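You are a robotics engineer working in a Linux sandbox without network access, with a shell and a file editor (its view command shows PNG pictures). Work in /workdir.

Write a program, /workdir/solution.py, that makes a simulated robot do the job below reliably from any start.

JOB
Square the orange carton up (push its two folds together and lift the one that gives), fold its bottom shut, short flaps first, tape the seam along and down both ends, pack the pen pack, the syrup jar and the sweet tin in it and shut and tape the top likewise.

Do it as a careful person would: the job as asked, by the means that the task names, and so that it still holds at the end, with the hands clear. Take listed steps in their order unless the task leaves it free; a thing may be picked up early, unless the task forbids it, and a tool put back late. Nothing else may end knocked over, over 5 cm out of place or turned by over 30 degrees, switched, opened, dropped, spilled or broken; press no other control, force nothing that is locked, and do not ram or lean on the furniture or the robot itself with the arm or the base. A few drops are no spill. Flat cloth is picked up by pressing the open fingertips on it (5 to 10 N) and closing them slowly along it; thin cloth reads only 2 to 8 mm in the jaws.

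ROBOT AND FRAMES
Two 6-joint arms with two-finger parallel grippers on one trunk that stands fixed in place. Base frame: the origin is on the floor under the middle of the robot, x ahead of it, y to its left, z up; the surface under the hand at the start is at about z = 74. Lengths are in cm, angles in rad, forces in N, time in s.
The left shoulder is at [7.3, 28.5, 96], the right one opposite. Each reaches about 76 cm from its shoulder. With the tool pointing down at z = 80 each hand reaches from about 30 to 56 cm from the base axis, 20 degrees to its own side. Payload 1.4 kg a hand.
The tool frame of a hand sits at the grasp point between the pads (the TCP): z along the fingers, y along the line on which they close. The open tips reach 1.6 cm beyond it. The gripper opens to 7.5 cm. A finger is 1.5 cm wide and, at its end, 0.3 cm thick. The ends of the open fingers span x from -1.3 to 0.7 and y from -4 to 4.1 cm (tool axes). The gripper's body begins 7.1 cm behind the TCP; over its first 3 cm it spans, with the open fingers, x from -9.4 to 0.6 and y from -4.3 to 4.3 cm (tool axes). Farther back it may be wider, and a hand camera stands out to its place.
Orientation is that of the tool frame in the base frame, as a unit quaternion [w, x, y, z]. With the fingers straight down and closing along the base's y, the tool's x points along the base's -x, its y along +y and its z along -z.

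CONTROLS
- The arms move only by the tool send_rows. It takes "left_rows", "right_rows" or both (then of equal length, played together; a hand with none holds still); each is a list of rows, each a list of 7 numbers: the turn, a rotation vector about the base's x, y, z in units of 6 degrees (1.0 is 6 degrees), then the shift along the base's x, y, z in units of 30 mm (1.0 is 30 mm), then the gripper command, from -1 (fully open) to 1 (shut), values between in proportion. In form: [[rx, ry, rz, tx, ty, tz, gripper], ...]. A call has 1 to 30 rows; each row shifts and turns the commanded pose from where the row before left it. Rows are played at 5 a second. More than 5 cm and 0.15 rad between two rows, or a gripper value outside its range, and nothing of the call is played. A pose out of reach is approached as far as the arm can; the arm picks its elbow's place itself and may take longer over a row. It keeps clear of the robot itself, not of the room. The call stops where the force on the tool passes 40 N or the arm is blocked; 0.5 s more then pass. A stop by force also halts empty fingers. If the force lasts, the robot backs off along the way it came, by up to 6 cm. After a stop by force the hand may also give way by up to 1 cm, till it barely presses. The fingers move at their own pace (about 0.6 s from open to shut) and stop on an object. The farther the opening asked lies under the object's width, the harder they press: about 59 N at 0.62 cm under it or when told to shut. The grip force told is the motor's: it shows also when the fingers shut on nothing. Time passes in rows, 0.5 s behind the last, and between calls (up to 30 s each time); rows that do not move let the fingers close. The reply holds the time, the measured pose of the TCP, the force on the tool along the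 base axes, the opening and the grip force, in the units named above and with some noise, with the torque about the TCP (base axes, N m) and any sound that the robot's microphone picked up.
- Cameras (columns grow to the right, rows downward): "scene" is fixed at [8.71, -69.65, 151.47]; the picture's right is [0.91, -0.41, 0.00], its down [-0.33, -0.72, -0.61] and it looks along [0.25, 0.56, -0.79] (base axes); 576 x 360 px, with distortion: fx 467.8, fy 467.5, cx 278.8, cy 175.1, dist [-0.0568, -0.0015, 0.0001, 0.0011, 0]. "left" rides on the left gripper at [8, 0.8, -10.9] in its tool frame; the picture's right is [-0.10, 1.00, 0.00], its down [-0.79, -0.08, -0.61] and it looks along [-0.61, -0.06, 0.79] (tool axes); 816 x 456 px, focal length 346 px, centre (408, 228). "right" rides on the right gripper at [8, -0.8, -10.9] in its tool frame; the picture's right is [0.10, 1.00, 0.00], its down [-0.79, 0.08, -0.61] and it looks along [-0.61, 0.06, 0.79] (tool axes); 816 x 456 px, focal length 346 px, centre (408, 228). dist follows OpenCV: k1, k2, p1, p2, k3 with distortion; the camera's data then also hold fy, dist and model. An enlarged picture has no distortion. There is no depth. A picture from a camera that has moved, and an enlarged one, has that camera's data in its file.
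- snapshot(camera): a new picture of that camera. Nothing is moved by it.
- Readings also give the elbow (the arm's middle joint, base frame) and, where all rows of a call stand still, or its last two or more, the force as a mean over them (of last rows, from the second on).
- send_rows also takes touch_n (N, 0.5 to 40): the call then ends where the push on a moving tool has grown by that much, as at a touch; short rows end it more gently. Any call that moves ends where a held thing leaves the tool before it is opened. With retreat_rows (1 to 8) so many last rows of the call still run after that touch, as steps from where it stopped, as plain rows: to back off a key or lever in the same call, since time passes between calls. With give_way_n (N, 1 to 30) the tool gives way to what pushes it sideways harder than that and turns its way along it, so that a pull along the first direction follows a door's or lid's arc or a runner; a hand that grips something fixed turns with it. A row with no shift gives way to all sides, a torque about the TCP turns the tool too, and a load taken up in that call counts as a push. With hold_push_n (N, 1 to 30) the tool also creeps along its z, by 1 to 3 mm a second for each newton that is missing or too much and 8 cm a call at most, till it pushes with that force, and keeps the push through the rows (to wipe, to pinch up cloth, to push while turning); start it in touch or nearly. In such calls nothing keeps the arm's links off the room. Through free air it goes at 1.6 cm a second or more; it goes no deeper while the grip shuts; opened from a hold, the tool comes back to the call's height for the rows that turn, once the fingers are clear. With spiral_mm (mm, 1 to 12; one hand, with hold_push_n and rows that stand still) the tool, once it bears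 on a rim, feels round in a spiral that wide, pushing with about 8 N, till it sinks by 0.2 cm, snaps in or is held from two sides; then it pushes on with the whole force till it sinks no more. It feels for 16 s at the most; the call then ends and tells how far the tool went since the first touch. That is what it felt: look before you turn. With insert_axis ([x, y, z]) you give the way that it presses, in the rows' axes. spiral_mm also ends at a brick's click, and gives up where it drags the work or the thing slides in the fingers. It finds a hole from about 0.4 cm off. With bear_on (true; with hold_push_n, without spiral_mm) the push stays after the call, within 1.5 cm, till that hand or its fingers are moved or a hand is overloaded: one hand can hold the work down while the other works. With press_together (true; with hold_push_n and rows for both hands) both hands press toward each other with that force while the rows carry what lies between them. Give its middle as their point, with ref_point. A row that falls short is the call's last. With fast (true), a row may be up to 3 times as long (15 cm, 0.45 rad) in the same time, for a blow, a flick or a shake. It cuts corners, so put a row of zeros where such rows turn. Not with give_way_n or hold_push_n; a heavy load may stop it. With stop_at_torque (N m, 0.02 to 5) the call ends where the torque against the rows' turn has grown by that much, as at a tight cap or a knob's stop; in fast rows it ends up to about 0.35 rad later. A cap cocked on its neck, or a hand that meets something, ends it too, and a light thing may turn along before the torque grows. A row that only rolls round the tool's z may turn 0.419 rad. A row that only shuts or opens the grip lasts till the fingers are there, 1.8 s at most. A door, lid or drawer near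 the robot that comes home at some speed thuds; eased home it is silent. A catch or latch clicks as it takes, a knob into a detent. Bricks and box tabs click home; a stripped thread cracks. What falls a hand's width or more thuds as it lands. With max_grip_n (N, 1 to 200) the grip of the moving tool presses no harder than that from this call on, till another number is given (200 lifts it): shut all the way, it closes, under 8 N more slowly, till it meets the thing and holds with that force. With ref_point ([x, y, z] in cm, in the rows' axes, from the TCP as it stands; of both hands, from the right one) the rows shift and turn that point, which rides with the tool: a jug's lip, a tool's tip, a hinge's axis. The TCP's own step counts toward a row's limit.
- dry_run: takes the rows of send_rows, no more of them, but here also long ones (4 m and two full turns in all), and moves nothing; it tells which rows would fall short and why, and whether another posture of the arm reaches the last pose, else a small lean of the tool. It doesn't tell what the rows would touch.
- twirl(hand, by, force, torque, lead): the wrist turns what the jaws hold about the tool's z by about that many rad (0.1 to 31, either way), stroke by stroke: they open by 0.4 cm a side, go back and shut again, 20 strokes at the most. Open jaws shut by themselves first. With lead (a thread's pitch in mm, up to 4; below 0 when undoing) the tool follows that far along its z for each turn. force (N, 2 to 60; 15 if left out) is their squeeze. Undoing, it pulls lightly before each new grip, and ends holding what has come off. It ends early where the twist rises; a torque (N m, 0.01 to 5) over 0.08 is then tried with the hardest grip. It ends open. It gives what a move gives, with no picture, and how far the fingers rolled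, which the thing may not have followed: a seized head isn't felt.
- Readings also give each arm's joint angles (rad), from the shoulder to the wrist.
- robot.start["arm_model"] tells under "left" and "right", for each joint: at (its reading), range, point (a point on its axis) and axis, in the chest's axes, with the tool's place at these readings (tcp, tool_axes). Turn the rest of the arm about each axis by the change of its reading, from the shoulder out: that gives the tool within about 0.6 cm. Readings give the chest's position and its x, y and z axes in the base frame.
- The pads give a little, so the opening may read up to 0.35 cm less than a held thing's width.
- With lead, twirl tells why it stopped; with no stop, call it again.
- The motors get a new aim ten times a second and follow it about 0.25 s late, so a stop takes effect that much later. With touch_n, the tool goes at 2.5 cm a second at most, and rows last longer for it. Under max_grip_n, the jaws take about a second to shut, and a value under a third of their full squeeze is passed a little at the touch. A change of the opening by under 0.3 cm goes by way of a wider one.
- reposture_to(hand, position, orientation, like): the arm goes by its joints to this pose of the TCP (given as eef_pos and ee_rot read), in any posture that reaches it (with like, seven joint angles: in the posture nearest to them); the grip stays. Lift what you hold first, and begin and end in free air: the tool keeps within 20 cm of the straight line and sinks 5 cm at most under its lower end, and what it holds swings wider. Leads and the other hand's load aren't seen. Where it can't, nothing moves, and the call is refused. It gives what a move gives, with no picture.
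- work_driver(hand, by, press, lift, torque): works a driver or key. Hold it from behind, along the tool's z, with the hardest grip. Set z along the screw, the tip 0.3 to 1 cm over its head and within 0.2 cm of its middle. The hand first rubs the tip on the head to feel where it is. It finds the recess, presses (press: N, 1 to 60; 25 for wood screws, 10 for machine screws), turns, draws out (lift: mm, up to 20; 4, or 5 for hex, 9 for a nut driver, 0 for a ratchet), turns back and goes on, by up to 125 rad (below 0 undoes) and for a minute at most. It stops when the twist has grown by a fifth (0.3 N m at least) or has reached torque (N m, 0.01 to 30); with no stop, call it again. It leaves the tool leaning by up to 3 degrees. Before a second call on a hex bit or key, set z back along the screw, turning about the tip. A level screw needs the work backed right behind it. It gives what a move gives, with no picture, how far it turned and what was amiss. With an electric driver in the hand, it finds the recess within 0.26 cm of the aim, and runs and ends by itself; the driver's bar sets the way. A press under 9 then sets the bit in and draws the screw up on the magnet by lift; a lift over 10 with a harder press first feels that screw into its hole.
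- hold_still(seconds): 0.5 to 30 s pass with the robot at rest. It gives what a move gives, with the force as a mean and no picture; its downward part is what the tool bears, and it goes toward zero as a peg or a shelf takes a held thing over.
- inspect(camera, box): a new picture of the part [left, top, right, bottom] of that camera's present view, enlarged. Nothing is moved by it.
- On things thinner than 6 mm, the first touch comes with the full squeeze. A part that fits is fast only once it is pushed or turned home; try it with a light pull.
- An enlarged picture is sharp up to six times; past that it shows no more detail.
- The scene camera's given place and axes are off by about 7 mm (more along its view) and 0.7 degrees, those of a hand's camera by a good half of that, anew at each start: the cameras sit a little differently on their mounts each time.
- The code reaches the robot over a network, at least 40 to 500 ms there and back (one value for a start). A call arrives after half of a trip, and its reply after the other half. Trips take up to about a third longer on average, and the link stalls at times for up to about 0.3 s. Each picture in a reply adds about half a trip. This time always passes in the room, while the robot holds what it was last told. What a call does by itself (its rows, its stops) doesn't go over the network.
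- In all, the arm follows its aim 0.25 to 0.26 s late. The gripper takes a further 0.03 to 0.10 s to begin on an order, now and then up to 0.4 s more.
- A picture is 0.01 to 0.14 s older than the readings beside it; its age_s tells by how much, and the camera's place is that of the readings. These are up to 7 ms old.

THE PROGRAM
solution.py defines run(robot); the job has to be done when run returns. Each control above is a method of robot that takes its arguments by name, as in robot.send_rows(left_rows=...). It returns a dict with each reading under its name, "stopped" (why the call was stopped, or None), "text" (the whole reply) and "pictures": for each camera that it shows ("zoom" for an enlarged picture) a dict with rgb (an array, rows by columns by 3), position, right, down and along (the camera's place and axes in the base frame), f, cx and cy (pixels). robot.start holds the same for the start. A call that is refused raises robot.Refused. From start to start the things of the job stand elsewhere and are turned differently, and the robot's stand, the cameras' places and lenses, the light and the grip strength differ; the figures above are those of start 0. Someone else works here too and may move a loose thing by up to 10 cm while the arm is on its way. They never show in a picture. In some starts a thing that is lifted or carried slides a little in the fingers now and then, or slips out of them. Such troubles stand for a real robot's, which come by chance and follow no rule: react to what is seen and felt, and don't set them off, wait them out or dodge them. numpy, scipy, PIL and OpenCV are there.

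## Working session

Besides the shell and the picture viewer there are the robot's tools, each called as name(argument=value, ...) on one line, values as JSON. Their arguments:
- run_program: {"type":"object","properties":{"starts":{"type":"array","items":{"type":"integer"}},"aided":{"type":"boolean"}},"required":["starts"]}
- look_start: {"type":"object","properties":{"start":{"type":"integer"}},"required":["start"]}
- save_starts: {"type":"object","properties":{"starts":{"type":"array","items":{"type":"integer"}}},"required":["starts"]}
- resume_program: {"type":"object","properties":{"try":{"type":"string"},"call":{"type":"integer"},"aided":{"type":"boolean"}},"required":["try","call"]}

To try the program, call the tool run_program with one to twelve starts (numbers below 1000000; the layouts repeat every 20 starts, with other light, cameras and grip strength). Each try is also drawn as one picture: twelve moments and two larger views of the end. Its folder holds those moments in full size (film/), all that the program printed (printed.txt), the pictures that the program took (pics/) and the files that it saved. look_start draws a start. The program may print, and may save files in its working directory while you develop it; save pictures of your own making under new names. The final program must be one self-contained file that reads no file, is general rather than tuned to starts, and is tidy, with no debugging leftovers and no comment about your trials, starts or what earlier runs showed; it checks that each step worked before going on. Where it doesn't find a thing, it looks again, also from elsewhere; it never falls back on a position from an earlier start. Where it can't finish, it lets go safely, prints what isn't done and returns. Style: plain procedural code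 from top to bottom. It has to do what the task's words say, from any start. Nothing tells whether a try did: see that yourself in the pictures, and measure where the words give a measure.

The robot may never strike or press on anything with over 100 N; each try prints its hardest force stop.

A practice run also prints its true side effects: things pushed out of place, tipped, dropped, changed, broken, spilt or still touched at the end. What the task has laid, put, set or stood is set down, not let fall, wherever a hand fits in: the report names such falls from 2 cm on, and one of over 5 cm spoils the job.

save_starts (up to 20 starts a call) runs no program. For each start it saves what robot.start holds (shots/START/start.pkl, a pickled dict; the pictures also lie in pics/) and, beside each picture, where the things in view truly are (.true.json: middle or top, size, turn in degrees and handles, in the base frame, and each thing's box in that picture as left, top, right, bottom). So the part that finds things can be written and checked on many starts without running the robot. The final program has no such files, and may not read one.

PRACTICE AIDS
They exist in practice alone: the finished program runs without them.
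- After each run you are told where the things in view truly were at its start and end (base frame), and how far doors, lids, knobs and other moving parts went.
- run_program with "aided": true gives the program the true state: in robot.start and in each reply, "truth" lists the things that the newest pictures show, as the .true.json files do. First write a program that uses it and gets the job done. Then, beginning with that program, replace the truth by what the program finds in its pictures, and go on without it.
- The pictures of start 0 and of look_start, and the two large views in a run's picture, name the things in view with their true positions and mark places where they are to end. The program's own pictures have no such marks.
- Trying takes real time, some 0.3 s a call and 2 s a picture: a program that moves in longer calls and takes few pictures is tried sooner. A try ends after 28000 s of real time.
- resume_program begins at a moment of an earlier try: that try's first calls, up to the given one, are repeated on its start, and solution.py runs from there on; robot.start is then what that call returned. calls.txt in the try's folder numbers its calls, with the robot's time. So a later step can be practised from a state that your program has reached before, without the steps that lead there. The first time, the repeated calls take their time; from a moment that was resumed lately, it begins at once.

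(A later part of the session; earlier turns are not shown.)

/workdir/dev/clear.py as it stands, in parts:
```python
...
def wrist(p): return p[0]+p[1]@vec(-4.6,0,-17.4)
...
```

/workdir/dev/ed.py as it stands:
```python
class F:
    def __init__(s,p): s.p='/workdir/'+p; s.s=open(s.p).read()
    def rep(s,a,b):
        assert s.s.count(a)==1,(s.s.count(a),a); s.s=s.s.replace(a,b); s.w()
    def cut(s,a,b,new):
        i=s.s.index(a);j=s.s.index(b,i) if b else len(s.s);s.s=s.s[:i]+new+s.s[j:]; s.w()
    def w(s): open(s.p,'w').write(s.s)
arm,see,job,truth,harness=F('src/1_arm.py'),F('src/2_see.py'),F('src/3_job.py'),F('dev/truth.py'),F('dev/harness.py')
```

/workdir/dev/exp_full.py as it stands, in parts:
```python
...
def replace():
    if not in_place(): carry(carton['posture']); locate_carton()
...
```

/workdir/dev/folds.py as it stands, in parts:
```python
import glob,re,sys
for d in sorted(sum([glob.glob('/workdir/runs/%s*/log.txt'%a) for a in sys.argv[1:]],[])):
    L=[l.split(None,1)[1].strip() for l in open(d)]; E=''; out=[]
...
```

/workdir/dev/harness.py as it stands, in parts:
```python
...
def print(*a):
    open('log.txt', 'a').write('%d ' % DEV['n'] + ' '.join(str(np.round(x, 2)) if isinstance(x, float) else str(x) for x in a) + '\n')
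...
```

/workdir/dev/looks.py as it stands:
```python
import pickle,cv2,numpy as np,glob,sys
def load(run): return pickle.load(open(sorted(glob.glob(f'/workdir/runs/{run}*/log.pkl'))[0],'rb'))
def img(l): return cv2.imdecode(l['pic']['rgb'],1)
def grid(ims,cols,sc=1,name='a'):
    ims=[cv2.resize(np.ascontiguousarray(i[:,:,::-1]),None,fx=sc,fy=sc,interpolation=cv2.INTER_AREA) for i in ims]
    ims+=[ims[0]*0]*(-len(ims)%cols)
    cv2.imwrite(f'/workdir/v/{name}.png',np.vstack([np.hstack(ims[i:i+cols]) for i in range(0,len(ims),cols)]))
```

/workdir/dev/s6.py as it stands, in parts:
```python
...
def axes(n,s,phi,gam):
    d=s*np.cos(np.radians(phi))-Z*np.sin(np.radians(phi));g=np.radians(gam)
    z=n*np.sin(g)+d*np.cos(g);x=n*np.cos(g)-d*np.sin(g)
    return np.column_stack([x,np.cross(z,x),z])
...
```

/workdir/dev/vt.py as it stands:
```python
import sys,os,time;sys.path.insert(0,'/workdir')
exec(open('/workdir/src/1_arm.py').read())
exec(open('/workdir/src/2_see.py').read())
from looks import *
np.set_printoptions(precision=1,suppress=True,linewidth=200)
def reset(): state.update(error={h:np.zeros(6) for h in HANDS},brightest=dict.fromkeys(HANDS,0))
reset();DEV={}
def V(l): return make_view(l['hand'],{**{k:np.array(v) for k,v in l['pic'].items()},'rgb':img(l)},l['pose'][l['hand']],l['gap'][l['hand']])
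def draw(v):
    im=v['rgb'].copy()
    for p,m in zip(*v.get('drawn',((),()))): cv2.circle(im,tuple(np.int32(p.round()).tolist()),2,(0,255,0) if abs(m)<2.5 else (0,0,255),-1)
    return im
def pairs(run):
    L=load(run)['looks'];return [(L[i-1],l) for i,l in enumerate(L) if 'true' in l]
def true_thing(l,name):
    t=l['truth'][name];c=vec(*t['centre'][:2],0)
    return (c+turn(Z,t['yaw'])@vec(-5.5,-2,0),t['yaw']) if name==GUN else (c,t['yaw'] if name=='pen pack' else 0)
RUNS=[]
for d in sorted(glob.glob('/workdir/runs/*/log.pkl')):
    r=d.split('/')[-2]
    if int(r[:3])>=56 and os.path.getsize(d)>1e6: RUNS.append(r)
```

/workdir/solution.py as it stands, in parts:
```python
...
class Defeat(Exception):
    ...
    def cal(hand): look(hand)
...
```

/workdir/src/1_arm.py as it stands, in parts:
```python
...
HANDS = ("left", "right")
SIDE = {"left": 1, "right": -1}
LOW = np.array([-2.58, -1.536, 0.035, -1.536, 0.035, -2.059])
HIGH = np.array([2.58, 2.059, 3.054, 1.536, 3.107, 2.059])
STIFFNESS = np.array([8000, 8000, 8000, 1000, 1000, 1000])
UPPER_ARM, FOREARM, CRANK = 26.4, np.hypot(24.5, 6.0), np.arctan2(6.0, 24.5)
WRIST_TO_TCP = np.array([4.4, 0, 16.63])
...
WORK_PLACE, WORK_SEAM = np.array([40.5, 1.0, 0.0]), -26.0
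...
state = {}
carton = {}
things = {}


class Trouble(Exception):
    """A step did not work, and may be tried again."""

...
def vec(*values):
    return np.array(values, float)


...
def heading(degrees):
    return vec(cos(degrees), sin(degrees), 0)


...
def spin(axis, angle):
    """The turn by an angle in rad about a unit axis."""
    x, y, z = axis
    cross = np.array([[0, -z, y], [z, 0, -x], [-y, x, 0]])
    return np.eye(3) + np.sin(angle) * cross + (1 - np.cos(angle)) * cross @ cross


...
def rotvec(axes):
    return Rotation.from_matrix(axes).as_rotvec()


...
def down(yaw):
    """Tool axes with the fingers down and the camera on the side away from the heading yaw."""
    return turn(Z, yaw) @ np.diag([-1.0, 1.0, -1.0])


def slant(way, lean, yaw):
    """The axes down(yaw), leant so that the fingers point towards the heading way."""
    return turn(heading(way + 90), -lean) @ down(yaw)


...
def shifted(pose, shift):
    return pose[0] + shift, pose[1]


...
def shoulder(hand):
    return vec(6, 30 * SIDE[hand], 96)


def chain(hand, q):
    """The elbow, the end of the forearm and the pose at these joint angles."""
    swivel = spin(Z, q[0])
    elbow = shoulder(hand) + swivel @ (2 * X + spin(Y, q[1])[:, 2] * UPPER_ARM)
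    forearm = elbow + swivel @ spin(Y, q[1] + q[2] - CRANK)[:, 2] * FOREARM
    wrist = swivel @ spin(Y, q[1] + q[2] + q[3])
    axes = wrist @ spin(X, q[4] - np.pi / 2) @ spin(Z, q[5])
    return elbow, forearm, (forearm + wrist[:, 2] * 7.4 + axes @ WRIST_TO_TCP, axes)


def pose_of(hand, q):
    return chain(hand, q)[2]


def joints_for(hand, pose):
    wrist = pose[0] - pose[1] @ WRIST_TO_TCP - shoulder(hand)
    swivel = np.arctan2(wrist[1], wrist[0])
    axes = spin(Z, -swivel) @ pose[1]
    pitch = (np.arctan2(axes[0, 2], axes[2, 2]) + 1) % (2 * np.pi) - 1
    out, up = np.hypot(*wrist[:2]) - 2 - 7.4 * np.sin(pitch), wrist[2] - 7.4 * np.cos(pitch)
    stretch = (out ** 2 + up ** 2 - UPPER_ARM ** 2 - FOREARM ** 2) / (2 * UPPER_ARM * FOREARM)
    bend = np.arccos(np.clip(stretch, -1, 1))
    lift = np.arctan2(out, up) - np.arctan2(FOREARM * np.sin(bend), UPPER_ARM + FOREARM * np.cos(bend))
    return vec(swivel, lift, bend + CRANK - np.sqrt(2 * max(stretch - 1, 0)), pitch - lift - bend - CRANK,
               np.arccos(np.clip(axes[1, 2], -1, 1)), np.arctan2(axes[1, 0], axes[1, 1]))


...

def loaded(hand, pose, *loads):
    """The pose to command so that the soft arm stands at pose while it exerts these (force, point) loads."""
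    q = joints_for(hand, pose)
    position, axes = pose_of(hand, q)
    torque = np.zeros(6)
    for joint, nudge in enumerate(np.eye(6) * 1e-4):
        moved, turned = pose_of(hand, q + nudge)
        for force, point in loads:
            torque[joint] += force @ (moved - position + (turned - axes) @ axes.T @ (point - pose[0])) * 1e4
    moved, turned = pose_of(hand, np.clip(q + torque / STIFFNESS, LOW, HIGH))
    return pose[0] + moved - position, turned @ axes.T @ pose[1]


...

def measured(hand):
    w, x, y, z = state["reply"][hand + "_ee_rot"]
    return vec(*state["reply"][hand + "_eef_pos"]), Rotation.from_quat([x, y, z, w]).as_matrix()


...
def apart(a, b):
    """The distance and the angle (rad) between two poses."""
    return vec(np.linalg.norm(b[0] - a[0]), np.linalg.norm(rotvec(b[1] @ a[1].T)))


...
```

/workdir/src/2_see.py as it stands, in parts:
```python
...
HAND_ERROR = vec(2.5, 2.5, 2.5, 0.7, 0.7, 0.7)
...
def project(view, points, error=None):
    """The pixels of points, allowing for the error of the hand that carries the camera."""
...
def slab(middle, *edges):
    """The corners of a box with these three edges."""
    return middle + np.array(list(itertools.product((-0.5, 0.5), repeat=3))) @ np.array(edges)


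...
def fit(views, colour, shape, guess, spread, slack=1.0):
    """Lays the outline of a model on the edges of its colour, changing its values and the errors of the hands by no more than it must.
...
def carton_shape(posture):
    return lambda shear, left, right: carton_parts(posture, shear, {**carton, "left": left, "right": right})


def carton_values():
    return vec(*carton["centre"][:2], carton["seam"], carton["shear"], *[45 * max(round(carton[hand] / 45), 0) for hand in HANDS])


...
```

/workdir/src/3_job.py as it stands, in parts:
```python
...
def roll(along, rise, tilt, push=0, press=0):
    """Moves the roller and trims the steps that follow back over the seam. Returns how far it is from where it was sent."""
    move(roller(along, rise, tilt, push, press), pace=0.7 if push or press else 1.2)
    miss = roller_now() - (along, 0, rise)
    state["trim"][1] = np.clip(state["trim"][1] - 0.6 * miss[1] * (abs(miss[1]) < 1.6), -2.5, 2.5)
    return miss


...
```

```bash
cd /workdir && cat > dev/cal.py <<'E'
from vt import *
import pickle,functools
from multiprocessing import Pool
HAND_ERROR[:]=(6,6,6,2.5,2.5,2.5)
def one(r):
    reset();L=load(r)['looks'];out=[]
    for l in L: V(l) if l['kind']!='cal' else 0
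    true=[l['true'] for l in L if 'true' in l][-1]; carton.update(true)
    last={h:np.zeros(6) for h in HANDS}
    for l in L:
        if l['kind']!='cal': continue
        v=V(l);best=None
        for e0 in [last[l['hand']],np.zeros(6)]+[np.r_[a,0,0,0] for a in np.vstack([np.eye(3)*6,-np.eye(3)*6])]:
            v['error']=e0
            s=fit([v],'orange',carton_shape('inverted'),carton_values(),vec(.01,.01,.01,1,4,4))
            if best is None or s[0]>best[0]: best=s
            if best[1]>.85: break
        v['error']=best[3][0]; best=fit([v],'orange',carton_shape('inverted'),carton_values(),vec(.01,.01,.01,1,4,4))
        last[l['hand']]=best[3][0]
        out.append(dict(hand=l['hand'],n=l['n'],share=best[1],score=best[0],e=best[3][0],pose=l['pose'][l['hand']],dir=l['dir']))
    return r,out
if __name__=='__main__':
    R=dict(Pool(2).map(one,[r for r in RUNS if r.startswith('080')])); pickle.dump(R,open('/tmp/cal.pkl','wb'))
    for r,o in R.items():
        print(r)
        for h in HANDS:
            for d in o:
                if d['hand']==h and r.endswith(('25',)): print(h[0],d['dir'],'%.2f %.1f'%(d['share'],d['score']),d['e'],joints_for(h,d['pose']))
E
time ./py dev/cal.py
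```

```text
080_start21
080_start25
l 1 0.97 6.3 [-1.4 -4.1 -0.4 -0.5 -0.6 -0.5] [-0.3 -0.4  1.8  1.3  1.8  0.6]
l -1 0.95 6.0 [-1.5 -4.1 -0.6 -0.5 -0.5 -0.5] [-0.3 -0.4  1.9  1.3  1.9  0.6]
l 1 0.93 6.5 [ 2.8 -2.7  1.5  0.2 -0.9 -0.8] [-0.3 -0.7  2.2  1.1  2.1 -0.5]
l 1 0.97 6.4 [-0.4 -4.4 -0.5 -0.2 -0.9 -0.4] [-0.4 -0.2  1.7  1.2  1.9  0.3]
l -1 0.97 6.3 [-0.4 -4.3 -0.5 -0.2 -0.8 -0.4] [-0.3 -0.2  1.8  1.2  1.9  0.3]
l 1 0.93 6.3 [ 0.7 -3.6 -2.7 -0.7 -1.4 -0.5] [-1.   0.1  1.5  1.3  1.2  0.2]
l 1 0.93 5.9 [ 1.4 -1.8 -3.8  0.5 -2.5 -1.1] [-1.4 -0.2  1.9  1.3  0.9 -0.6]
l -1 0.94 6.1 [ 1.1 -1.6 -3.6  0.5 -2.3 -1.1] [-1.4 -0.2  1.9  1.4  0.9 -0.6]
l 1 0.84 5.6 [ 8.3 -0.   0.6  0.9  1.  -1.4] [-1.7 -0.9  2.4  1.2  0.8 -1.2]
l 1 0.94 7.4 [ 3.2  1.8 -0.8  0.8 -0.5 -1. ] [-0.9 -0.4  2.2  0.7  1.5 -1.6]
l -1 0.94 7.3 [ 3.2  1.6 -0.7  0.8 -0.5 -1. ] [-0.8 -0.4  2.2  0.7  1.5 -1.6]
l 1 0.96 7.6 [ 3.7  0.7 -0.3  0.7 -0.4 -0.9] [-0.7  0.1  1.4  1.3  1.7 -1.4]
l 1 0.97 6.6 [ 2.1  1.6 -3.3  1.5 -0.4 -1. ] [-1.5  0.4  1.5  1.4  0.8 -1.8]
l -1 0.97 6.6 [ 1.8  1.6 -3.5  1.4 -0.4 -0.8] [-1.5  0.4  1.5  1.4  0.8 -1.8]
l 1 0.98 6.6 [ 1.9 -3.3 -1.1 -0.4 -0.9 -1.2] [-0.9 -0.6  2.4  0.5  1.3  0. ]
l 1 0.92 6.6 [-1.8 -3.3 -3.4 -1.5 -0.3 -1.3] [-1.3 -1.1  2.6  0.8  0.8  0.8]
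l -1 0.91 6.5 [-1.9 -3.1 -3.2 -1.5 -0.2 -1.3] [-1.3 -1.1  2.7  0.8  0.8  0.8]
l 1 0.96 6.7 [-3.6 -2.5 -0.5 -1.4  0.2 -1.4] [-0.4 -0.8  2.1  1.1  1.7  1.2]
l 1 0.94 6.9 [-3.2 -0.9  1.6 -0.7  0.1 -1.1] [ 0.1 -0.2  2.2  0.8  2.4  1.7]
l -1 0.93 7.0 [-3.6 -0.7  1.3 -0.6 -0.  -1. ] [ 0.1 -0.2  2.2  0.9  2.4  1.7]
l 1 0.97 6.4 [-3.3 -0.6  0.7 -0.4  0.  -0.5] [-0.1  0.3  1.4  1.3  2.2  1.8]
l 1 0.98 7.0 [ 0.3 -3.3  2.8  0.5 -0.5 -0.5] [0.2 0.1 2.3 0.7 2.7 0.5]
l -1 0.97 6.7 [ 0.3 -3.4  2.7  0.2 -0.4 -0.6] [0.2 0.1 2.3 0.7 2.7 0.5]
l 1 0.89 6.5 [-3.1 -1.2  1.5 -1.1  0.5 -1.2] [-0.  -0.6  2.9 -0.2  2.3  1.6]
l 1 0.95 6.6 [ 3.8 -0.4  1.4  0.6 -1.  -1.2] [-0.4 -0.8  2.8  0.2  2.  -1. ]
l -1 0.96 6.8 [ 3.8 -0.7  1.3  0.5 -0.8 -1.2] [-0.4 -0.8  2.8  0.2  2.  -1. ]
r 1 0.94 5.7 [-2.5  5.5  1.8  0.2 -0.4 -0.2] [ 0.5 -0.4  1.8  1.3  1.4 -0.3]
r -1 0.93 5.5 [-2.2  6.2  1.6 -0.2 -0.1 -0.4] [ 0.5 -0.4  1.8  1.3  1.4 -0.3]
r 1 0.96 6.8 [-0.4  4.4 -2.2  1.8 -0.2  0.9] [ 1.4 -0.6  2.2  1.1  2.3  0. ]
r 1 0.96 6.8 [-3.2  5.4  0.5  1.2 -0.6  0.3] [ 0.7 -0.6  2.3  0.7  1.6 -0.3]
r -1 0.95 6.6 [-4.2  6.3 -0.3  0.7 -1.2  0.1] [ 0.7 -0.6  2.3  0.7  1.6 -0.3]
r 1 0.95 6.8 [-1.1  3.9  3.8  0.3 -0.6 -0.2] [ 0.3 -0.2  1.8  1.1  1.   0. ]
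r 1 0.92 6.0 [ 2.4  3.9  1.6  0.4 -1.5  0.4] [ 0.7 -0.6  1.9  1.2  1.4  0.8]
r -1 0.92 6.0 [ 2.5  4.   1.5  0.5 -1.5  0.4] [ 0.8 -0.6  1.9  1.2  1.5  0.8]
r 1 0.85 4.8 [-0.1  5.8  0.2  0.8 -1.1 -0.7] [0.9 0.1 1.4 1.4 1.7 0.1]
r 1 0.95 6.5 [ 3.9  4.4 -2.7 -0.  -1.8  1.7] [1.4 0.  1.9 1.  2.3 1.1]
r -1 0.96 6.3 [ 3.7  2.9 -2.8  0.7 -1.8  1.4] [1.4 0.1 1.9 1.1 2.4 1.1]
r 1 0.95 5.9 [ 5.  -0.8 -1.8 -0.7 -1.8  1.9] [1.3 0.4 1.3 1.3 2.1 1.8]
r 1 0.97 6.6 [ 4.9  0.2  2.3 -1.2 -0.6  0.3] [0.6 0.1 1.5 1.2 1.3 1.6]
r -1 0.98 6.6 [ 4.8  0.2  2.1 -0.9 -0.7  0.4] [0.6 0.1 1.5 1.2 1.3 1.7]
r 1 0.94 7.1 [ 5.1 -0.9 -1.3 -1.  -1.9  1.4] [ 1.2 -0.6  2.4  0.5  2.   1.8]
r 1 0.90 6.4 [ 3.6  2.1  1.6 -0.4 -1.8  0.6] [ 0.7 -1.   2.7  0.5  1.4  1.2]
r -1 0.89 6.0 [ 4.1  2.4  1.8 -0.2 -1.8  0.7] [ 0.7 -1.   2.7  0.5  1.4  1.2]
r 1 0.94 6.6 [-0.4  2.5  4.5  0.1 -0.9  0.2] [ 0.1 -0.4  2.6  0.3  0.7  0.4]
r 1 0.94 6.0 [-4.2  0.8  3.5  1.6  0.3  0.2] [ 0.2 -0.6  2.8 -0.1  0.9 -1.1]
r -1 0.92 5.8 [-4.   0.8  3.5  1.4  0.5  0.2] [ 0.2 -0.6  2.8 -0.   0.9 -1.1]
r 1 0.97 6.3 [-3.5 -0.6  1.6  0.9  2.6  1.1] [ 0.6 -0.9  2.3  0.8  1.6 -1.5]
r 1 0.97 7.0 [-4.4  0.1 -0.6  1.4  1.4  1.2] [ 0.9 -0.1  1.5  1.3  2.  -1.2]
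r -1 0.97 7.1 [-4.4  0.  -0.9  1.2  1.4  1.1] [ 0.9 -0.1  1.5  1.3  2.  -1.2]
r 1 0.89 5.7 [-4.4  0.3  2.5 -0.6 -2.2 -1. ] [-0.1  0.4  1.6  1.3  0.7 -1.7]
r 1 0.97 6.5 [-2.5 -1.7  5.2  0.2  0.4  0.3] [-0.3 -0.3  2.2  1.2  0.7 -1. ]
r -1 0.96 6.4 [-3.1 -2.   4.9  0.5  0.3  0.3] [-0.3 -0.3  2.2  1.2  0.7 -1. ]
080_start47
080_start54
real	0m29.220s
user	0m56.302s
sys	0m0.480s
```

```bash
cd /workdir && cat > dev/cal2.py <<'E'
from vt import *
import pickle
from scipy.optimize import least_squares
R=pickle.load(open('/tmp/cal.pkl','rb'))
def jac(hand,q):
    p,A=pose_of(hand,q);J=[]
    for d in np.eye(6)*1e-4:
        p2,A2=pose_of(hand,q+d);J.append(np.r_[np.degrees(A.T@rotvec(A2@A.T)),A.T@(p2-p)]/1e-4)
    return np.array(J).T*np.pi/180
def grav(hand,q):
    def U(q):
        e,f,(p,A)=chain(hand,q); w=p-A@WRIST_TO_TCP
        return 9.8*(1.47*(e[2]+96)/2+.98*(e[2]+f[2])/2+.47*(f[2]+w[2])/2+.4*(w+A[:,2]*3)[2]+.6*(p+A@vec(-4.4,0,-9))[2]+.08*(p+A@vec(7,0,-11))[2])/100
    return -np.array([(U(q+d)-U(q))/1e-4 for d in np.eye(6)*1e-4])
PTS=slab(WORK_PLACE+Z*87,heading(-26)*21,heading(64)*15,Z*26)
def cam(hand,pose):
    s=SIDE[hand];p,A=pose
    return dict(pose=pose,position=p+A@vec(8,.8*s,-10.9),right=A@vec(-.1*s,1,0),down=A@vec(-.79,-.08*s,-.61),along=A@vec(-.61,-.06*s,.79),f=346,cx=408,cy=228)
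def design(hand,d,terms):
    q=joints_for(hand,d['pose']);J=jac(hand,q);t=grav(hand,q);C=[]
    c=vec(8,.8*SIDE[hand],-10.9)
    if 'q' in terms: C.append(J)
    if 'm' in terms: C.append(np.array([np.r_[a,-np.cross(np.radians(a),c)] for a in np.eye(3)]).T)
    if 't' in terms: C.append(np.eye(6)[:,3:])
    if 'g' in terms: C.append((J*t)[:,1:5])
    if 's' in terms: C.append((J*np.tanh(t/.1))[:,1:6])
    return np.hstack(C)
def W(hand,d):
    v=cam(hand,d['pose']);return np.array([(project(v,PTS,e)-project(v,PTS,e*0)).ravel()*100 for e in np.eye(6)*.01]).T
if __name__=='__main__':
  for r,o in R.items():
    for h in HANDS:
        D=[d for d in o if d['hand']==h and d['share']>.86]; Ws=[W(h,d) for d in D]; b=np.concatenate([w@d['e'] for w,d in zip(Ws,D)])
        print(r,h,len(D),'raw %.1f'%np.sqrt((b**2).mean()))
        for terms in ('qm','qmt','qmg','qms','qmgs'):
            A=np.vstack([w@design(h,d,terms) for w,d in zip(Ws,D)]);n=A.shape[1]
            x=np.linalg.lstsq(np.vstack([A,np.eye(n)*1.5]),np.r_[b,np.zeros(n)],rcond=None)[0]
            print('   ',terms,'%.1f'%np.sqrt(((A@x-b)**2).mean()),x[:6],x[6:9],x[9:])
E
./py dev/cal2.py
```

```text
080_start21 left 25 raw 12.6
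    qm 5.5 [-0.7 -1.1  1.1 -2.4 -0.2 -3.3] [-0.4 -0.4  0.7] []
    qmt 5.0 [-0.7 -0.8  1.3 -2.9 -0.2 -1.3] [-0.3 -0.5 -1.2] [ 0.3 -0.4 -0.7]
    qmg 4.5 [-0.8 -3.  -0.9 -2.1 -0.3 -3.7] [-0.5 -0.3  0.9] [0.3 0.4 0.3 1.2]
    qms 4.6 [-0.5 -2.3  0.5 -2.   0.1 -3.5] [-0.5 -0.3  1.1] [ 1.   0.5  0.   0.4 -0.1]
    qmgs 4.3 [-0.6 -3.2  0.2 -2.1 -0.1 -3.5] [-0.4 -0.2  1. ] [ 0.2  0.1  0.7  0.3  0.6  0.2 -0.1  0.3 -0.2]
080_start21 right 26 raw 23.4
    qm 5.7 [ 1.6 -1.8  1.4 -4.3 -0.1  1.8] [ 1.1 -0.1 -3. ] []
    qmt 4.6 [ 1.6 -1.2  1.8 -5.1 -0.1 -0.6] [ 0.9 -0.5 -0.7] [ 0.6  0.4 -1.1]
    qmg 3.7 [ 1.6 -4.3 -0.1 -3.6 -0.   2.5] [ 1.1  0.2 -3.4] [0.3 0.2 0.9 3.1]
    qms 4.6 [ 1.7 -2.9  0.6 -3.8 -0.1  2.1] [ 1.2  0.1 -3.1] [ 0.6  0.6  0.3  0.7 -0.5]
    qmgs 3.6 [ 1.6 -4.4 -0.7 -3.5 -0.   2.4] [ 1.1  0.2 -3.3] [ 0.3  0.5  0.8  3.9  0.4 -0.7  0.1 -0.2 -0.6]
080_start25 left 25 raw 18.4
    qm 5.2 [-0.4 -1.8  1.7 -3.5  1.8 -2.5] [-0.7 -0.4  1.4] []
    qmt 3.9 [-0.4 -1.3  2.  -4.1  1.9 -0.6] [-0.7 -0.4 -0.5] [ 0.3 -0.4 -1.1]
    qmg 3.4 [-0.5 -4.2  0.1 -2.9  1.7 -2.8] [-0.6 -0.2  1.5] [0.3 0.3 0.9 2.4]
    qms 3.9 [-0.4 -3.1  0.7 -2.7  2.  -2.2] [-0.6 -0.3  1.2] [ 0.9  0.7  0.2  0.7 -0.1]
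    qmgs 3.2 [-0.4 -4.5  0.5 -2.8  1.8 -2.4] [-0.5 -0.1  1.3] [ 0.3  0.1  1.4  1.   0.5  0.5 -0.2  0.5 -0.3]
080_start25 right 25 raw 23.7
    qm 3.1 [-2.5  2.1 -1.   3.9 -2.  -2.2] [-0.3 -0.   1.3] []
    qmt 3.0 [-2.5  2.  -1.2  4.2 -2.  -0.4] [-0.3 -0.1 -0.4] [-0.  -0.4  0.3]
    qmg 2.7 [-2.5  2.7 -0.1  3.4 -2.  -2.6] [-0.4 -0.1  1.7] [-0.1 -0.2  0.2 -1.1]
    qms 2.8 [-2.4  2.3 -0.4  3.3 -1.9 -2.2] [-0.4 -0.1  1.5] [-0.1 -0.4  0.5 -0.3  0.1]
    qmgs 2.7 [-2.4  2.8 -0.5  3.2 -1.9 -2.3] [-0.4 -0.1  1.5] [-0.1  0.  -0.4 -1.  -0.  -0.5  0.6 -0.   0.2]
080_start47 left 26 raw 16.6
    qm 2.7 [ 1.4  0.9 -0.4  2.8  0.5  1. ] [ 0.2 -0.2 -1.6] []
    qmt 2.3 [ 1.4  0.7 -0.5  3.1  0.5 -0.3] [ 0.2 -0.2 -0.4] [-0.2  0.3  0.5]
    qmg 2.2 [ 1.4  1.4 -1.   2.4  0.5  1.1] [ 0.2 -0.2 -1.7] [-0.   0.2 -0.5 -1.3]
    qms 2.4 [ 1.6  0.9 -0.   2.3  0.6  0.9] [ 0.3 -0.2 -1.5] [ 0.2 -0.   0.1 -0.3  0.3]
    qmgs 2.1 [ 1.5  1.3 -0.   2.3  0.6  1.2] [ 0.3 -0.2 -1.7] [-0.1 -0.  -0.4 -1.8  0.3 -0.   0.1  0.2  0.3]
080_start47 right 24 raw 14.0
    qm 2.0 [-1.   0.8  0.1  1.5  0.3  1.1] [ 0.3 -0.3  0.2] []
    qmt 1.9 [-1.   0.7 -0.   1.7  0.3  0.7] [ 0.3 -0.2  0.6] [-0.1  0.1  0.2]
    qmg 1.8 [-1.   1.  -1.2  1.5  0.3  1. ] [ 0.2 -0.3  0.3] [-0.   0.2 -0.4 -0.6]
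    qms 1.9 [-1.   0.9  0.1  1.3  0.3  1. ] [ 0.3 -0.3  0.3] [-0.   0.1  0.  -0.2  0.2]
    qmgs 1.7 [-1.   1.1 -1.   1.5  0.3  1.1] [ 0.2 -0.3  0.2] [-0.   0.4 -0.6 -0.3  0.1 -1.   0.2 -0.1  0.3]
080_start54 left 25 raw 19.1
    qm 5.9 [-2.3 -1.2  1.2 -3.8 -2.2 -2.5] [-1.  -0.3  2.3] []
    qmt 4.9 [-2.2 -0.7  1.4 -4.4 -2.2 -0.1] [-1.  -0.5 -0. ] [ 0.4 -0.5 -1. ]
    qmg 4.4 [-2.3 -3.3 -1.2 -2.9 -2.3 -3. ] [-1.  -0.2  2.6] [0.3 0.4 0.3 2.4]
    qms 4.5 [-2.2 -2.5  0.3 -2.7 -2.  -2.3] [-0.9 -0.2  2.4] [ 1.   0.3 -0.   0.8 -0.3]
    qmgs 4.1 [-2.2 -3.6  0.  -2.8 -2.1 -2.6] [-0.9 -0.1  2.5] [ 0.2  0.1  0.8  0.8  0.6  0.  -0.2  0.6 -0.4]
080_start54 right 26 raw 8.3
    qm 2.1 [ 0.3  0.4 -0.3  0.4  1.7 -0.1] [ 0.1 -0.   0.2] []
    qmt 2.1 [ 0.3  0.4 -0.3  0.5  1.7  0.1] [0.1 0.  0.1] [-0. -0.  0.]
    qmg 2.1 [ 0.3  0.3 -1.2  0.5  1.8 -0.1] [0.1 0.  0.2] [ 0.   0.2 -0.1 -0.1]
    qms 2.0 [ 0.4  0.4 -0.1  0.3  1.8 -0. ] [ 0.1 -0.   0.2] [ 0.1 -0.1  0.1 -0.1  0.4]
    qmgs 2.0 [ 0.4  0.3 -1.1  0.5  1.8 -0. ] [ 0.1 -0.   0.2] [ 0.   0.3 -0.2  0.2  0.2 -1.1  0.1 -0.1  0.4]
```

```bash
cd /workdir && python3 - <<'E'
s=open('dev/cal2.py').read()
s=s.replace("    if 'g' in terms","    p,A=d['pose']\n    if 'b' in terms: C.append(np.vstack([np.zeros((3,3)),A.T]))\n    if 'r' in terms: C.append(np.array([np.r_[A.T@a,A.T@np.cross(np.radians(a),p-shoulder(hand))] for a in np.eye(3)[:2]]).T)\n    if 'g' in terms")
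s=s.replace("('qm','qmt','qmg','qms','qmgs')","sys.argv[1:]")
open('dev/cal2.py','w').write(s)
E
./py dev/cal2.py qmtb qmtbr qmtbg qmtbs
```

```text
080_start21 left 25 raw 12.6
    qmtb 4.0 [ 0.2  0.7  0.7 -3.8 -0.2 -1. ] [-0.1 -0.3 -1. ] [-0.  -0.1  0.4 -1.5  0.3  0.9]
    qmtbr 4.0 [ 0.1  1.3  0.7 -3.9 -0.2 -1.1] [-0.  -0.  -1.1] [-0.2 -0.1  0.2 -1.5  0.4  0.5 -0.4 -0.8]
    qmtbg 3.9 [ 0.1 -0.1 -0.9 -3.7 -0.3 -1.1] [-0.2 -0.1 -1.1] [-0.1 -0.2  0.2 -1.3  0.3  0.7  0.1  0.3 -0.  -0.3]
    qmtbs 3.8 [ 0.3 -0.1  0.4 -3.7 -0.1 -1. ] [-0.2 -0.2 -0.9] [-0.1 -0.2  0.1 -1.3  0.2  0.6  0.6  0.4  0.1 -0.1  0.1]
080_start21 right 26 raw 23.4
    qmtb 1.9 [-1.   0.6  0.  -5.5  0.1 -1.2] [ 0.4 -0.  -1.2] [ 0.1 -0.1 -0.  -2.8  0.4  0.4]
    qmtbr 1.8 [-0.4  0.1  0.  -5.4 -0.  -0.8] [ 0.2 -0.1 -0.8] [ 0.1 -0.1  0.1 -2.5  0.2  0.6 -1.  -0.2]
    qmtbg 1.8 [-0.9 -0.6  0.3 -5.   0.1 -1.2] [ 0.4 -0.  -1.2] [ 0.1 -0.1 -0.4 -2.3  0.8  0.1  0.1  0.  -0.2  0.3]
    qmtbs 1.7 [-1.  -0.1  0.1 -5.3  0.  -1.3] [ 0.4 -0.1 -1.2] [ 0.1 -0.1 -0.2 -2.6  0.6  0.2  0.4  0.1 -0.   0.  -0.1]
080_start25 left 25 raw 18.4
    qmtb 2.2 [ 0.5  0.3  0.2 -4.1  1.7 -0.3] [-0.3 -0.3 -0.3] [-0.  -0.1  0.1 -1.7  0.4  0.4]
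    qmtbr 2.1 [ 0.2  0.7  0.2 -4.2  1.7 -0.5] [-0.2 -0.1 -0.5] [-0.1 -0.1  0.  -1.7  0.6  0.2  0.1 -0.7]
    qmtbg 2.0 [ 0.4 -0.7 -0.8 -4.2  1.6 -0.3] [-0.3 -0.2 -0.3] [-0.  -0.1 -0.1 -1.5  0.3  0.4  0.1  0.3  0.   0.1]
    qmtbs 1.7 [ 0.7 -0.5  0.2 -4.1  1.8 -0.2] [-0.2 -0.2 -0.2] [-0.  -0.1 -0.1 -1.6  0.2  0.3  0.6  0.2  0.1 -0.   0.4]
080_start25 right 25 raw 23.7
    qmtb 2.4 [-1.5  1.2 -0.6  4.6 -2.1 -0.2] [-0.1 -0.3 -0.2] [ 0.2 -0.2 -0.2  1.2 -0.1 -0.3]
    qmtbr 2.3 [-0.8  1.1 -0.6  4.6 -2.2  0.4] [-0.4 -0.1  0.4] [ 0.1 -0.1 -0.2  1.5 -0.4 -0.4 -0.9 -0.7]
    qmtbg 2.4 [-1.6  0.5  0.7  4.2 -2.1 -0.2] [-0.2 -0.2 -0.2] [ 0.2 -0.3 -0.3  1.3  0.1 -0.3  0.1 -0.2  0.6  0.1]
    qmtbs 2.3 [-1.4  1.2 -0.1  3.7 -2.  -0.2] [-0.2 -0.3 -0.1] [ 0.2 -0.2 -0.   1.1 -0.1 -0.   0.  -0.1  0.6 -0.  -0.1]
080_start47 left 26 raw 16.6
    qmtb 1.7 [ 0.2  0.4  0.3  2.8  0.6 -0.6] [-0.2 -0.3 -0.6] [ 0.  -0.1  0.2  1.   0.5  0.1]
    qmtbr 1.6 [-0.   0.8  0.3  2.7  0.6 -0.9] [-0.  -0.1 -0.9] [-0.1 -0.1  0.   1.1  0.6 -0.2 -0.  -0.9]
    qmtbg 1.6 [ 0.2  0.  -0.7  2.7  0.5 -0.7] [-0.1 -0.2 -0.7] [-0.  -0.1  0.1  1.   0.4 -0.   0.1  0.2 -0.1 -0.3]
    qmtbs 1.5 [ 0.3 -0.1  0.3  2.5  0.6 -0.6] [-0.1 -0.3 -0.6] [ 0.  -0.1  0.1  1.1  0.4  0.1  0.3  0.3  0.2  0.   0.1]
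080_start47 right 24 raw 14.0
    qmtb 1.7 [-0.6  0.3  0.4  1.8  0.2  0.7] [ 0.4 -0.3  0.7] [ 0.   0.2 -0.   0.5  0.  -0.1]
    qmtbr 1.5 [-0.1  0.4  0.3  1.8  0.2  1.2] [ 0.2 -0.1  1.2] [-0.1  0.3 -0.1  0.8 -0.3 -0.2 -0.6 -0.8]
    qmtbg 1.6 [-0.6 -0.2 -0.7  2.   0.3  0.8] [ 0.4 -0.2  0.7] [ 0.   0.2 -0.2  0.7  0.1 -0.3  0.1  0.2 -0.2 -0.1]
    qmtbs 1.6 [-0.6  0.2  0.2  1.8  0.2  0.7] [ 0.4 -0.3  0.7] [ 0.   0.2 -0.1  0.5  0.1 -0.2  0.1  0.2  0.  -0.1  0.1]
080_start54 left 25 raw 19.1
    qmtb 3.2 [-0.4  1.1 -0.4 -4.4 -2.3  0.4] [-0.5 -0.3  0.4] [-0.  -0.   0.3 -2.3 -0.   0.5]
    qmtbr 3.1 [-0.9  1.  -0.4 -4.4 -2.2 -0.1] [-0.3 -0.2 -0.1] [-0.  -0.1  0.3 -2.1  0.2  0.5  0.8 -0.7]
    qmtbg 3.1 [-0.5  0.1 -1.9 -4.1 -2.3  0.4] [-0.4 -0.2  0.4] [ 0.  -0.  -0.  -1.9 -0.3  0.4  0.1  0.4 -0.5  0.3]
    qmtbs 2.7 [-0.1 -0.2 -0.1 -3.9 -2.1  0.6] [-0.3 -0.3  0.6] [ 0.1  0.1  0.1 -2.  -0.4  0.4  0.7 -0.1 -0.   0.2  0.1]
080_start54 right 26 raw 8.3
    qmtb 2.0 [ 0.2  0.2 -0.1  0.5  1.7 -0. ] [0.1 0.  0. ] [ 0.  -0.1 -0.1  0.1  0.2 -0. ]
    qmtbr 1.9 [ 0.8  0.2 -0.1  0.6  1.6  0.5] [-0.2  0.2  0.6] [-0.1 -0.  -0.2  0.4 -0.1 -0.1 -0.7 -0.8]
    qmtbg 2.0 [ 0.2 -0.6 -0.5  0.7  1.7  0. ] [0.1 0.1 0. ] [-0.  -0.1 -0.3  0.3  0.4 -0.2  0.1  0.1  0.1  0.1]
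    qmtbs 2.0 [ 0.1 -0.  -0.   0.6  1.7  0. ] [0.1 0.  0. ] [-0.  -0.1 -0.3  0.1  0.3 -0.2  0.2 -0.   0.  -0.1  0.4]
```

```bash
cd /workdir && cat > dev/cal3.py <<'E'
from cal2 import *
S=[]
for r,o in R.items():
    for h in HANDS:
        D=[d for d in o if d['hand']==h and d['share']>.86]; Ws=[W(h,d) for d in D]
        for it in range(2):
            b=np.concatenate([w@d['e'] for w,d in zip(Ws,D)]); A=np.vstack([w@design(h,d,'qmb') for w,d in zip(Ws,D)]);n=A.shape[1]
            x=np.linalg.lstsq(np.vstack([A,np.diag([3,3,3,1,1,1,8,8,8,1,1,1])]),np.r_[b,np.zeros(n)],rcond=None)[0]
            res=np.sqrt(((A@x-b).reshape(len(D),-1)**2).mean(1)); k=res<2.5*np.median(res); D=[d for d,kk in zip(D,k) if kk]; Ws=[d for d,kk in zip(Ws,k) if kk]
        print(r,h,len(D),'%.1f'%np.sqrt((res**2).mean()),x[:6],x[6:9],x[9:], [l for l in load(r)['log'] if h+'_eef_pos' in l][0][h+'_eef_pos'])
        S.append((r,h,x,A,b))
pickle.dump([s[:3] for s in S],open('/tmp/caltrue.pkl','wb'))
def B(h,p):
    pose=(p[:3]*(1,SIDE[h],1),slant(0,p[3],0));q=joints_for(h,pose);return -pose[1]@jac(h,q)[3:]
def resid(p,show=False):
    out=[]
    for r,h,x,A,b in S:
        A2=np.c_[A[:,:6]+A[:,9:]@B(h,p),A[:,6:9]]; b2=b-A[:,9:]@(p[4:7]*(1,SIDE[h],1))
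        y=np.linalg.lstsq(np.vstack([A2,np.diag([3,3,3,1,1,1,8,8,8])]),np.r_[b2,np.zeros(9)],rcond=None)[0]; out.append(A2@y-b2)
        if show: print(r,h,'%.2f'%np.sqrt((out[-1]**2).mean()),y)
    return np.concatenate(out)
p=least_squares(resid,vec(32,25,98,0,0,0,0),diff_step=1e-3,x_scale=1).x;print(p);resid(p,1)
resid(vec(32,25,98,0,0,0,0),1)
l=[l for l in load('080_start21')['log'] if 'right_eef_pos' in l][-1]
w,x,y,z=l['right_ee_rot'];np.set_printoptions(precision=3);print(l['right_joint angles'],joints_for('right',(vec(*l['right_eef_pos']),Rotation.from_quat([x,y,z,w]).as_matrix())))
import glob
for f in sorted(glob.glob('shots/*/start.pkl'))[:6]:
    s=pickle.load(open(f,'rb'));print(s['left_eef_pos'],s['right_eef_pos'])
E
./py dev/cal3.py
```

```text
080_start21 left 22 2.6 [ 0.4  0.5  0.5 -3.4 -0.2 -1.6] [-0.1 -0.3 -0.3] [-1.4  0.   0.6] [26.13, 18.89, 105.12]
080_start21 right 26 2.0 [-1.1  0.6  0.1 -5.6  0.1 -2.2] [ 0.3  0.1 -0.4] [-2.9  0.5  0.4] [21.66, -42.76, 103.72]
080_start25 left 25 2.2 [ 0.5  0.3  0.3 -4.1  1.7 -0.7] [-0.3 -0.3  0.1] [-1.7  0.4  0.4] [26.03, 18.78, 105.0]
080_start25 right 24 2.0 [-1.6  1.  -0.3  4.4 -2.1 -0.4] [ 0.  -0.1  0.2] [ 1.  -0.1 -0.1] [21.3, -42.54, 103.49]
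080_start47 left 26 1.7 [ 0.2  0.2  0.4  2.8  0.6 -1.1] [-0.2 -0.3 -0.2] [ 1.1  0.4 -0. ] [25.86, 19.17, 104.68]
080_start47 right 24 1.7 [-0.6  0.3  0.4  1.7  0.2  1.5] [ 0.4 -0.3 -0. ] [ 0.5  0.  -0. ] [21.15, -42.59, 103.38]
080_start54 left 21 2.2 [-0.1  0.7 -0.2 -4.4 -2.3  0.8] [-0.5 -0.1  0.1] [-2.2 -0.3  0.4] [25.95, 18.78, 105.07]
080_start54 right 26 2.1 [ 0.2  0.2 -0.1  0.5  1.7 -0.2] [ 0.1 -0.   0.2] [0.  0.2 0. ] [21.7, -42.58, 103.54]
[44.8 31.  39.9  1.7 -0.8  0.3 -0.2]
080_start21 left 2.63 [ 0.4  0.6  0.3 -3.3 -0.2 -1.5 -0.1 -0.3 -0.4]
080_start21 right 2.02 [-0.8  0.3  0.2 -5.4  0.1 -1.7  0.4  0.1 -0.7]
080_start25 left 2.24 [ 0.8  0.6  0.3 -4.3  1.7 -0.2 -0.2 -0.3 -0.2]
080_start25 right 2.12 [-1.2  0.4 -0.2  4.7 -2.2  0.2  0.2 -0.1 -0.2]
080_start47 left 1.78 [ 0.3  0.5  0.3  2.8  0.6 -0.9 -0.1 -0.3 -0.3]
080_start47 right 1.67 [-0.6  0.3  0.4  1.7  0.2  1.5  0.4 -0.3 -0.1]
080_start54 left 2.26 [-0.2  0.5 -0.  -4.4 -2.3  0.8 -0.5 -0.1  0.1]
080_start54 right 2.10 [-0.1  0.7 -0.1  0.3  1.7 -0.6  0.1 -0.   0.5]
080_start21 left 2.71 [ 0.   0.6  0.4 -3.4 -0.2 -1.9 -0.2 -0.2 -0.1]
080_start21 right 2.48 [-0.   0.9 -0.2 -5.4  0.1 -1.6  0.3  0.3 -0.6]
080_start25 left 2.43 [ 0.2  0.5  0.2 -4.2  1.7 -0.4 -0.2 -0.2 -0.1]
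080_start25 right 2.85 [-0.7  0.7 -0.8  5.5 -2.1  1.6  0.6 -0.2 -1.2]
080_start47 left 2.56 [-0.2 -0.1  0.3  3.4  0.5 -2.9 -0.7 -0.3  1.1]
080_start47 right 2.25 [-0.1  0.1 -0.2  2.7  0.3  2.9  0.8 -0.3 -1. ]
080_start54 left 2.49 [-0.6  0.8 -0.3 -4.1 -2.3  0.4 -0.5  0.   0.3]
080_start54 right 2.25 [ 0.2  0.  -0.3  1.   1.7  0.5  0.4 -0.1 -0.2]
[-0.286, -0.323, 0.0, 2.215, 1.229, 0.714, -1.011] [-0.286 -0.323  2.215  1.229  0.713 -1.013]
[27.1, 1.78, 95.16] [31.15, -24.17, 98.75]
[34.76, 49.84, 95.14] [33.68, -20.13, 95.14]
[27.05, 4.11, 95.21] [30.67, -24.4, 102.87]
[35.4, 48.94, 95.18] [28.59, -17.29, 101.56]
[29.11, 41.68, 95.22] [36.35, -24.06, 95.28]
[27.34, 1.44, 97.96] [29.34, -26.33, 101.2]
```

```bash
cd /workdir && cp -r src /tmp/src_before_cal && cat > /tmp/e.py <<'E'
from ed import *
arm.rep('''def chain(hand, q):
    """The elbow, the end of the forearm and the pose at these joint angles."""
    swivel = spin(Z, q[0])
    elbow = shoulder(hand) + swivel''','''def chain(hand, readings):
    """The elbow, the end of the forearm and the pose at these joint angles."""
    q = readings + joint_errors[hand]
    swivel = spin(Z, q[0])
    elbow = shoulder(hand) + swivel''')
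arm.rep("    return vec(6, 30 * SIDE[hand], 96)\n","    return vec(6, 30 * SIDE[hand], 96) + shoulder_errors[hand]\n")
arm.rep("np.arctan2(axes[1, 0], axes[1, 1]))\n","np.arctan2(axes[1, 0], axes[1, 1])) - joint_errors[hand]\n")
arm.rep("things = {}\n","""things = {}
# How far each arm's joints and its shoulder truly are from where the readings put them.
joint_errors = dict.fromkeys(HANDS, np.zeros(6))
shoulder_errors = dict.fromkeys(HANDS, np.zeros(3))
""")
arm.rep('''def loaded(hand, pose, *loads):''','''def bent(hand, pose, change):
    """What becomes of a pose if the joint angles change by so much."""
    q = joints_for(hand, pose)
    (position, axes), (moved, turned) = pose_of(hand, q), pose_of(hand, q + change)
    return pose[0] + moved - position, turned @ axes.T @ pose[1]


def as_read(hand, pose):
    return shifted(bent(hand, pose, -joint_errors[hand]), -shoulder_errors[hand])


def as_true(hand, pose):
    return bent(hand, shifted(pose, shoulder_errors[hand]), joint_errors[hand])


def calibrate(hand, twist):
    """Puts a twist (degrees, tool axes) by which the hand is seen to be off down to the joints of its wrist.

    The readings are right about the place of a hand that points straight down in front of its shoulder.
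    """
    q, commanded = joints_for(hand, measured(hand)), as_read(hand, state["pose"][hand])
    home = vec(45, 30 * SIDE[hand], 85), down(0)
    hinges = spin(Z, -q[5]) @ np.column_stack([spin(X, np.pi / 2 - q[4]) @ Y, X, Z])
    joint_errors[hand] = np.clip(joint_errors[hand] + np.r_[0, 0, 0, np.linalg.solve(hinges, np.radians(twist))], -0.14, 0.14)
    shoulder_errors[hand] = shoulder_errors[hand] + home[0] - as_true(hand, home)[0]
    state["pose"][hand] = as_true(hand, commanded)


def loaded(hand, pose, *loads):''')
arm.rep('''    moved, turned = pose_of(hand, np.clip(q + torque / STIFFNESS, LOW, HIGH))
    return pose[0] + moved - position, turned @ axes.T @ pose[1]
''','''    return bent(hand, pose, np.clip(q + torque / STIFFNESS, LOW, HIGH) - q)
''')
arm.rep('''def measured(hand):
    w, x, y, z = state["reply"][hand + "_ee_rot"]
    return vec(*state["reply"][hand + "_eef_pos"]), Rotation.from_quat([x, y, z, w]).as_matrix()
''','''def reading(hand):
    return vec(*state["reply"][hand + "_eef_pos"]), Rotation.from_quat(np.roll(state["reply"][hand + "_ee_rot"], -1)).as_matrix()


def measured(hand):
    return as_true(hand, reading(hand))
''')
E
./py /tmp/e.py; cat > dev/margins.py <<'E'
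from vt import *
import collections
P=collections.defaultdict(list)
for r in ('079_start21','079_start50','079_start54'):
    for l in load(r)['log']:
        if l['control']!='send_rows': continue
        by=[b for b in l['by'] if b not in('play','move','call','travel','settle','roll','bear_on','<lambda>','set_fingers')][-1]
        for h in HANDS:
            state['reply']=l;p=reading(h)
            if not P[h] or apart(P[h][-1][1],p)[0]>.3: P[h].append((by,p))
out=collections.defaultdict(list)
for d in ((0,0),(5,2.5),(5,-2.5),(-5.5,2.5),(-5.5,-2.5)):
    for h in HANDS:
        joint_errors[h]=np.radians([0,0,0,*d,0]);home=vec(45,30*SIDE[h],85),down(0);shoulder_errors[h]=shoulder_errors[h]+home[0]-as_true(h,home)[0]
        M=collections.defaultdict(list)
        for by,p in P[h]:
            q=joints_for(h,p);m=np.r_[q-LOW,HIGH-q,q[2]-CRANK-.15];M[by].append((m.min(),m.argmin()))
        for by in M: m,k=min(M[by]);out[h,by].append('%5.2f %s'%(m,('-+s'[k//6])+str(k%6+1)))
for k,v in out.items(): print('%-6s %-16s'%k,*v,sep=' | ')
E
./py dev/margins.py
```

```text
left   locate_carton    |  0.16 +4 |  0.22 +4 |  0.21 +4 |  0.08 +4 |  0.08 +4
left   take             |  0.31 +4 |  0.49 +4 |  0.50 +4 | -0.48 s1 | -0.42 s1
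left   shift            |  0.26 s1 |  0.46 s1 |  0.53 +4 | -0.58 s1 | -0.43 s1
left   bring            |  0.28 s1 |  0.52 +3 |  0.51 +3 | -0.57 s1 | -0.52 s1
left   set_down         |  0.24 s1 |  0.40 +3 |  0.38 +3 | -0.61 s1 | -0.56 s1
left   drag             |  1.04 s1 |  1.02 +3 |  0.98 +3 |  0.88 s1 |  0.95 s1
left   square_up        |  0.71 +4 |  0.82 +4 |  0.77 +5 |  0.59 +4 |  0.57 +4
left   carry            |  0.07 +6 |  0.12 +6 |  0.04 +6 | -0.03 +4 | -0.08 +4
left   shut_flap        |  0.31 +4 |  0.39 +4 |  0.38 +4 |  0.19 +4 |  0.16 +4
left   fold_flap        |  0.29 +4 |  0.38 +4 |  0.38 +4 |  0.16 +4 |  0.17 +4
left   crease           |  0.32 +4 |  0.43 +4 |  0.39 +4 |  0.23 +4 |  0.19 +4
left   hold_long_flaps  |  0.64 +4 |  0.69 +4 |  0.70 +4 |  0.55 +4 |  0.56 +4
left   tape             |  0.38 +4 |  0.54 +4 |  0.49 +4 |  0.23 +4 |  0.19 +4
left   pack             |  0.27 +4 |  0.47 +4 |  0.47 +4 | -0.52 s1 | -0.51 s1
left   let_go           |  0.62 +4 |  0.73 +4 |  0.77 +4 |  0.42 +4 |  0.47 +4
left   find             |  0.22 +4 |  0.29 +4 |  0.30 +4 |  0.11 +4 |  0.13 +4
left   back_off         |  0.47 +4 |  0.56 +6 |  0.51 +6 |  0.38 +4 |  0.34 +4
right  locate_carton    |  0.04 +4 |  0.08 +4 |  0.08 +4 | -0.01 +4 | -0.00 +4
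right  drag             |  0.63 +4 |  0.69 +3 |  0.70 +3 |  0.50 +4 |  0.48 +4
right  square_up        |  0.30 +4 |  0.38 +4 |  0.42 +4 |  0.15 +4 |  0.19 +4
right  carry            |  0.10 +3 |  0.02 +3 |  0.05 +3 |  0.16 +3 |  0.19 +3
right  shut_flap        |  0.55 +4 |  0.56 +3 |  0.58 +3 |  0.37 +4 |  0.38 +4
right  fold_flap        |  0.54 +4 |  0.65 +3 |  0.66 +4 |  0.39 +4 |  0.36 +4
right  crease           |  0.52 +4 |  0.63 +4 |  0.63 +4 |  0.37 +4 |  0.36 +4
right  take             |  0.36 +4 |  0.48 +4 |  0.51 +4 |  0.14 +4 |  0.19 +4
right  shift            |  0.37 +4 |  0.50 +4 |  0.53 +4 |  0.14 +4 |  0.19 +4
right  bring            |  0.29 +4 |  0.42 +4 |  0.46 +4 |  0.03 +4 |  0.10 +4
right  set_down         |  0.25 +4 |  0.39 +4 |  0.43 +4 | -0.04 +4 |  0.05 +4
right  let_go           |  0.47 +4 |  0.61 +4 |  0.62 +6 |  0.24 +4 |  0.29 +4
right  tape             |  0.58 +6 |  0.57 +3 |  0.61 +6 |  0.55 +6 |  0.52 +6
right  start_strip      |  0.72 -5 |  0.67 -5 |  0.80 -5 |  0.65 -5 |  0.77 -5
right  end_strip        |  0.51 +3 |  0.49 +3 |  0.52 -4 |  0.48 +3 |  0.54 +3
right  check_seam       |  0.21 +4 |  0.35 +4 |  0.38 +4 | -0.00 +4 |  0.02 +4
right  back_off         |  0.79 +4 |  0.82 -5 |  0.92 +4 |  0.63 +4 |  0.64 +4
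```

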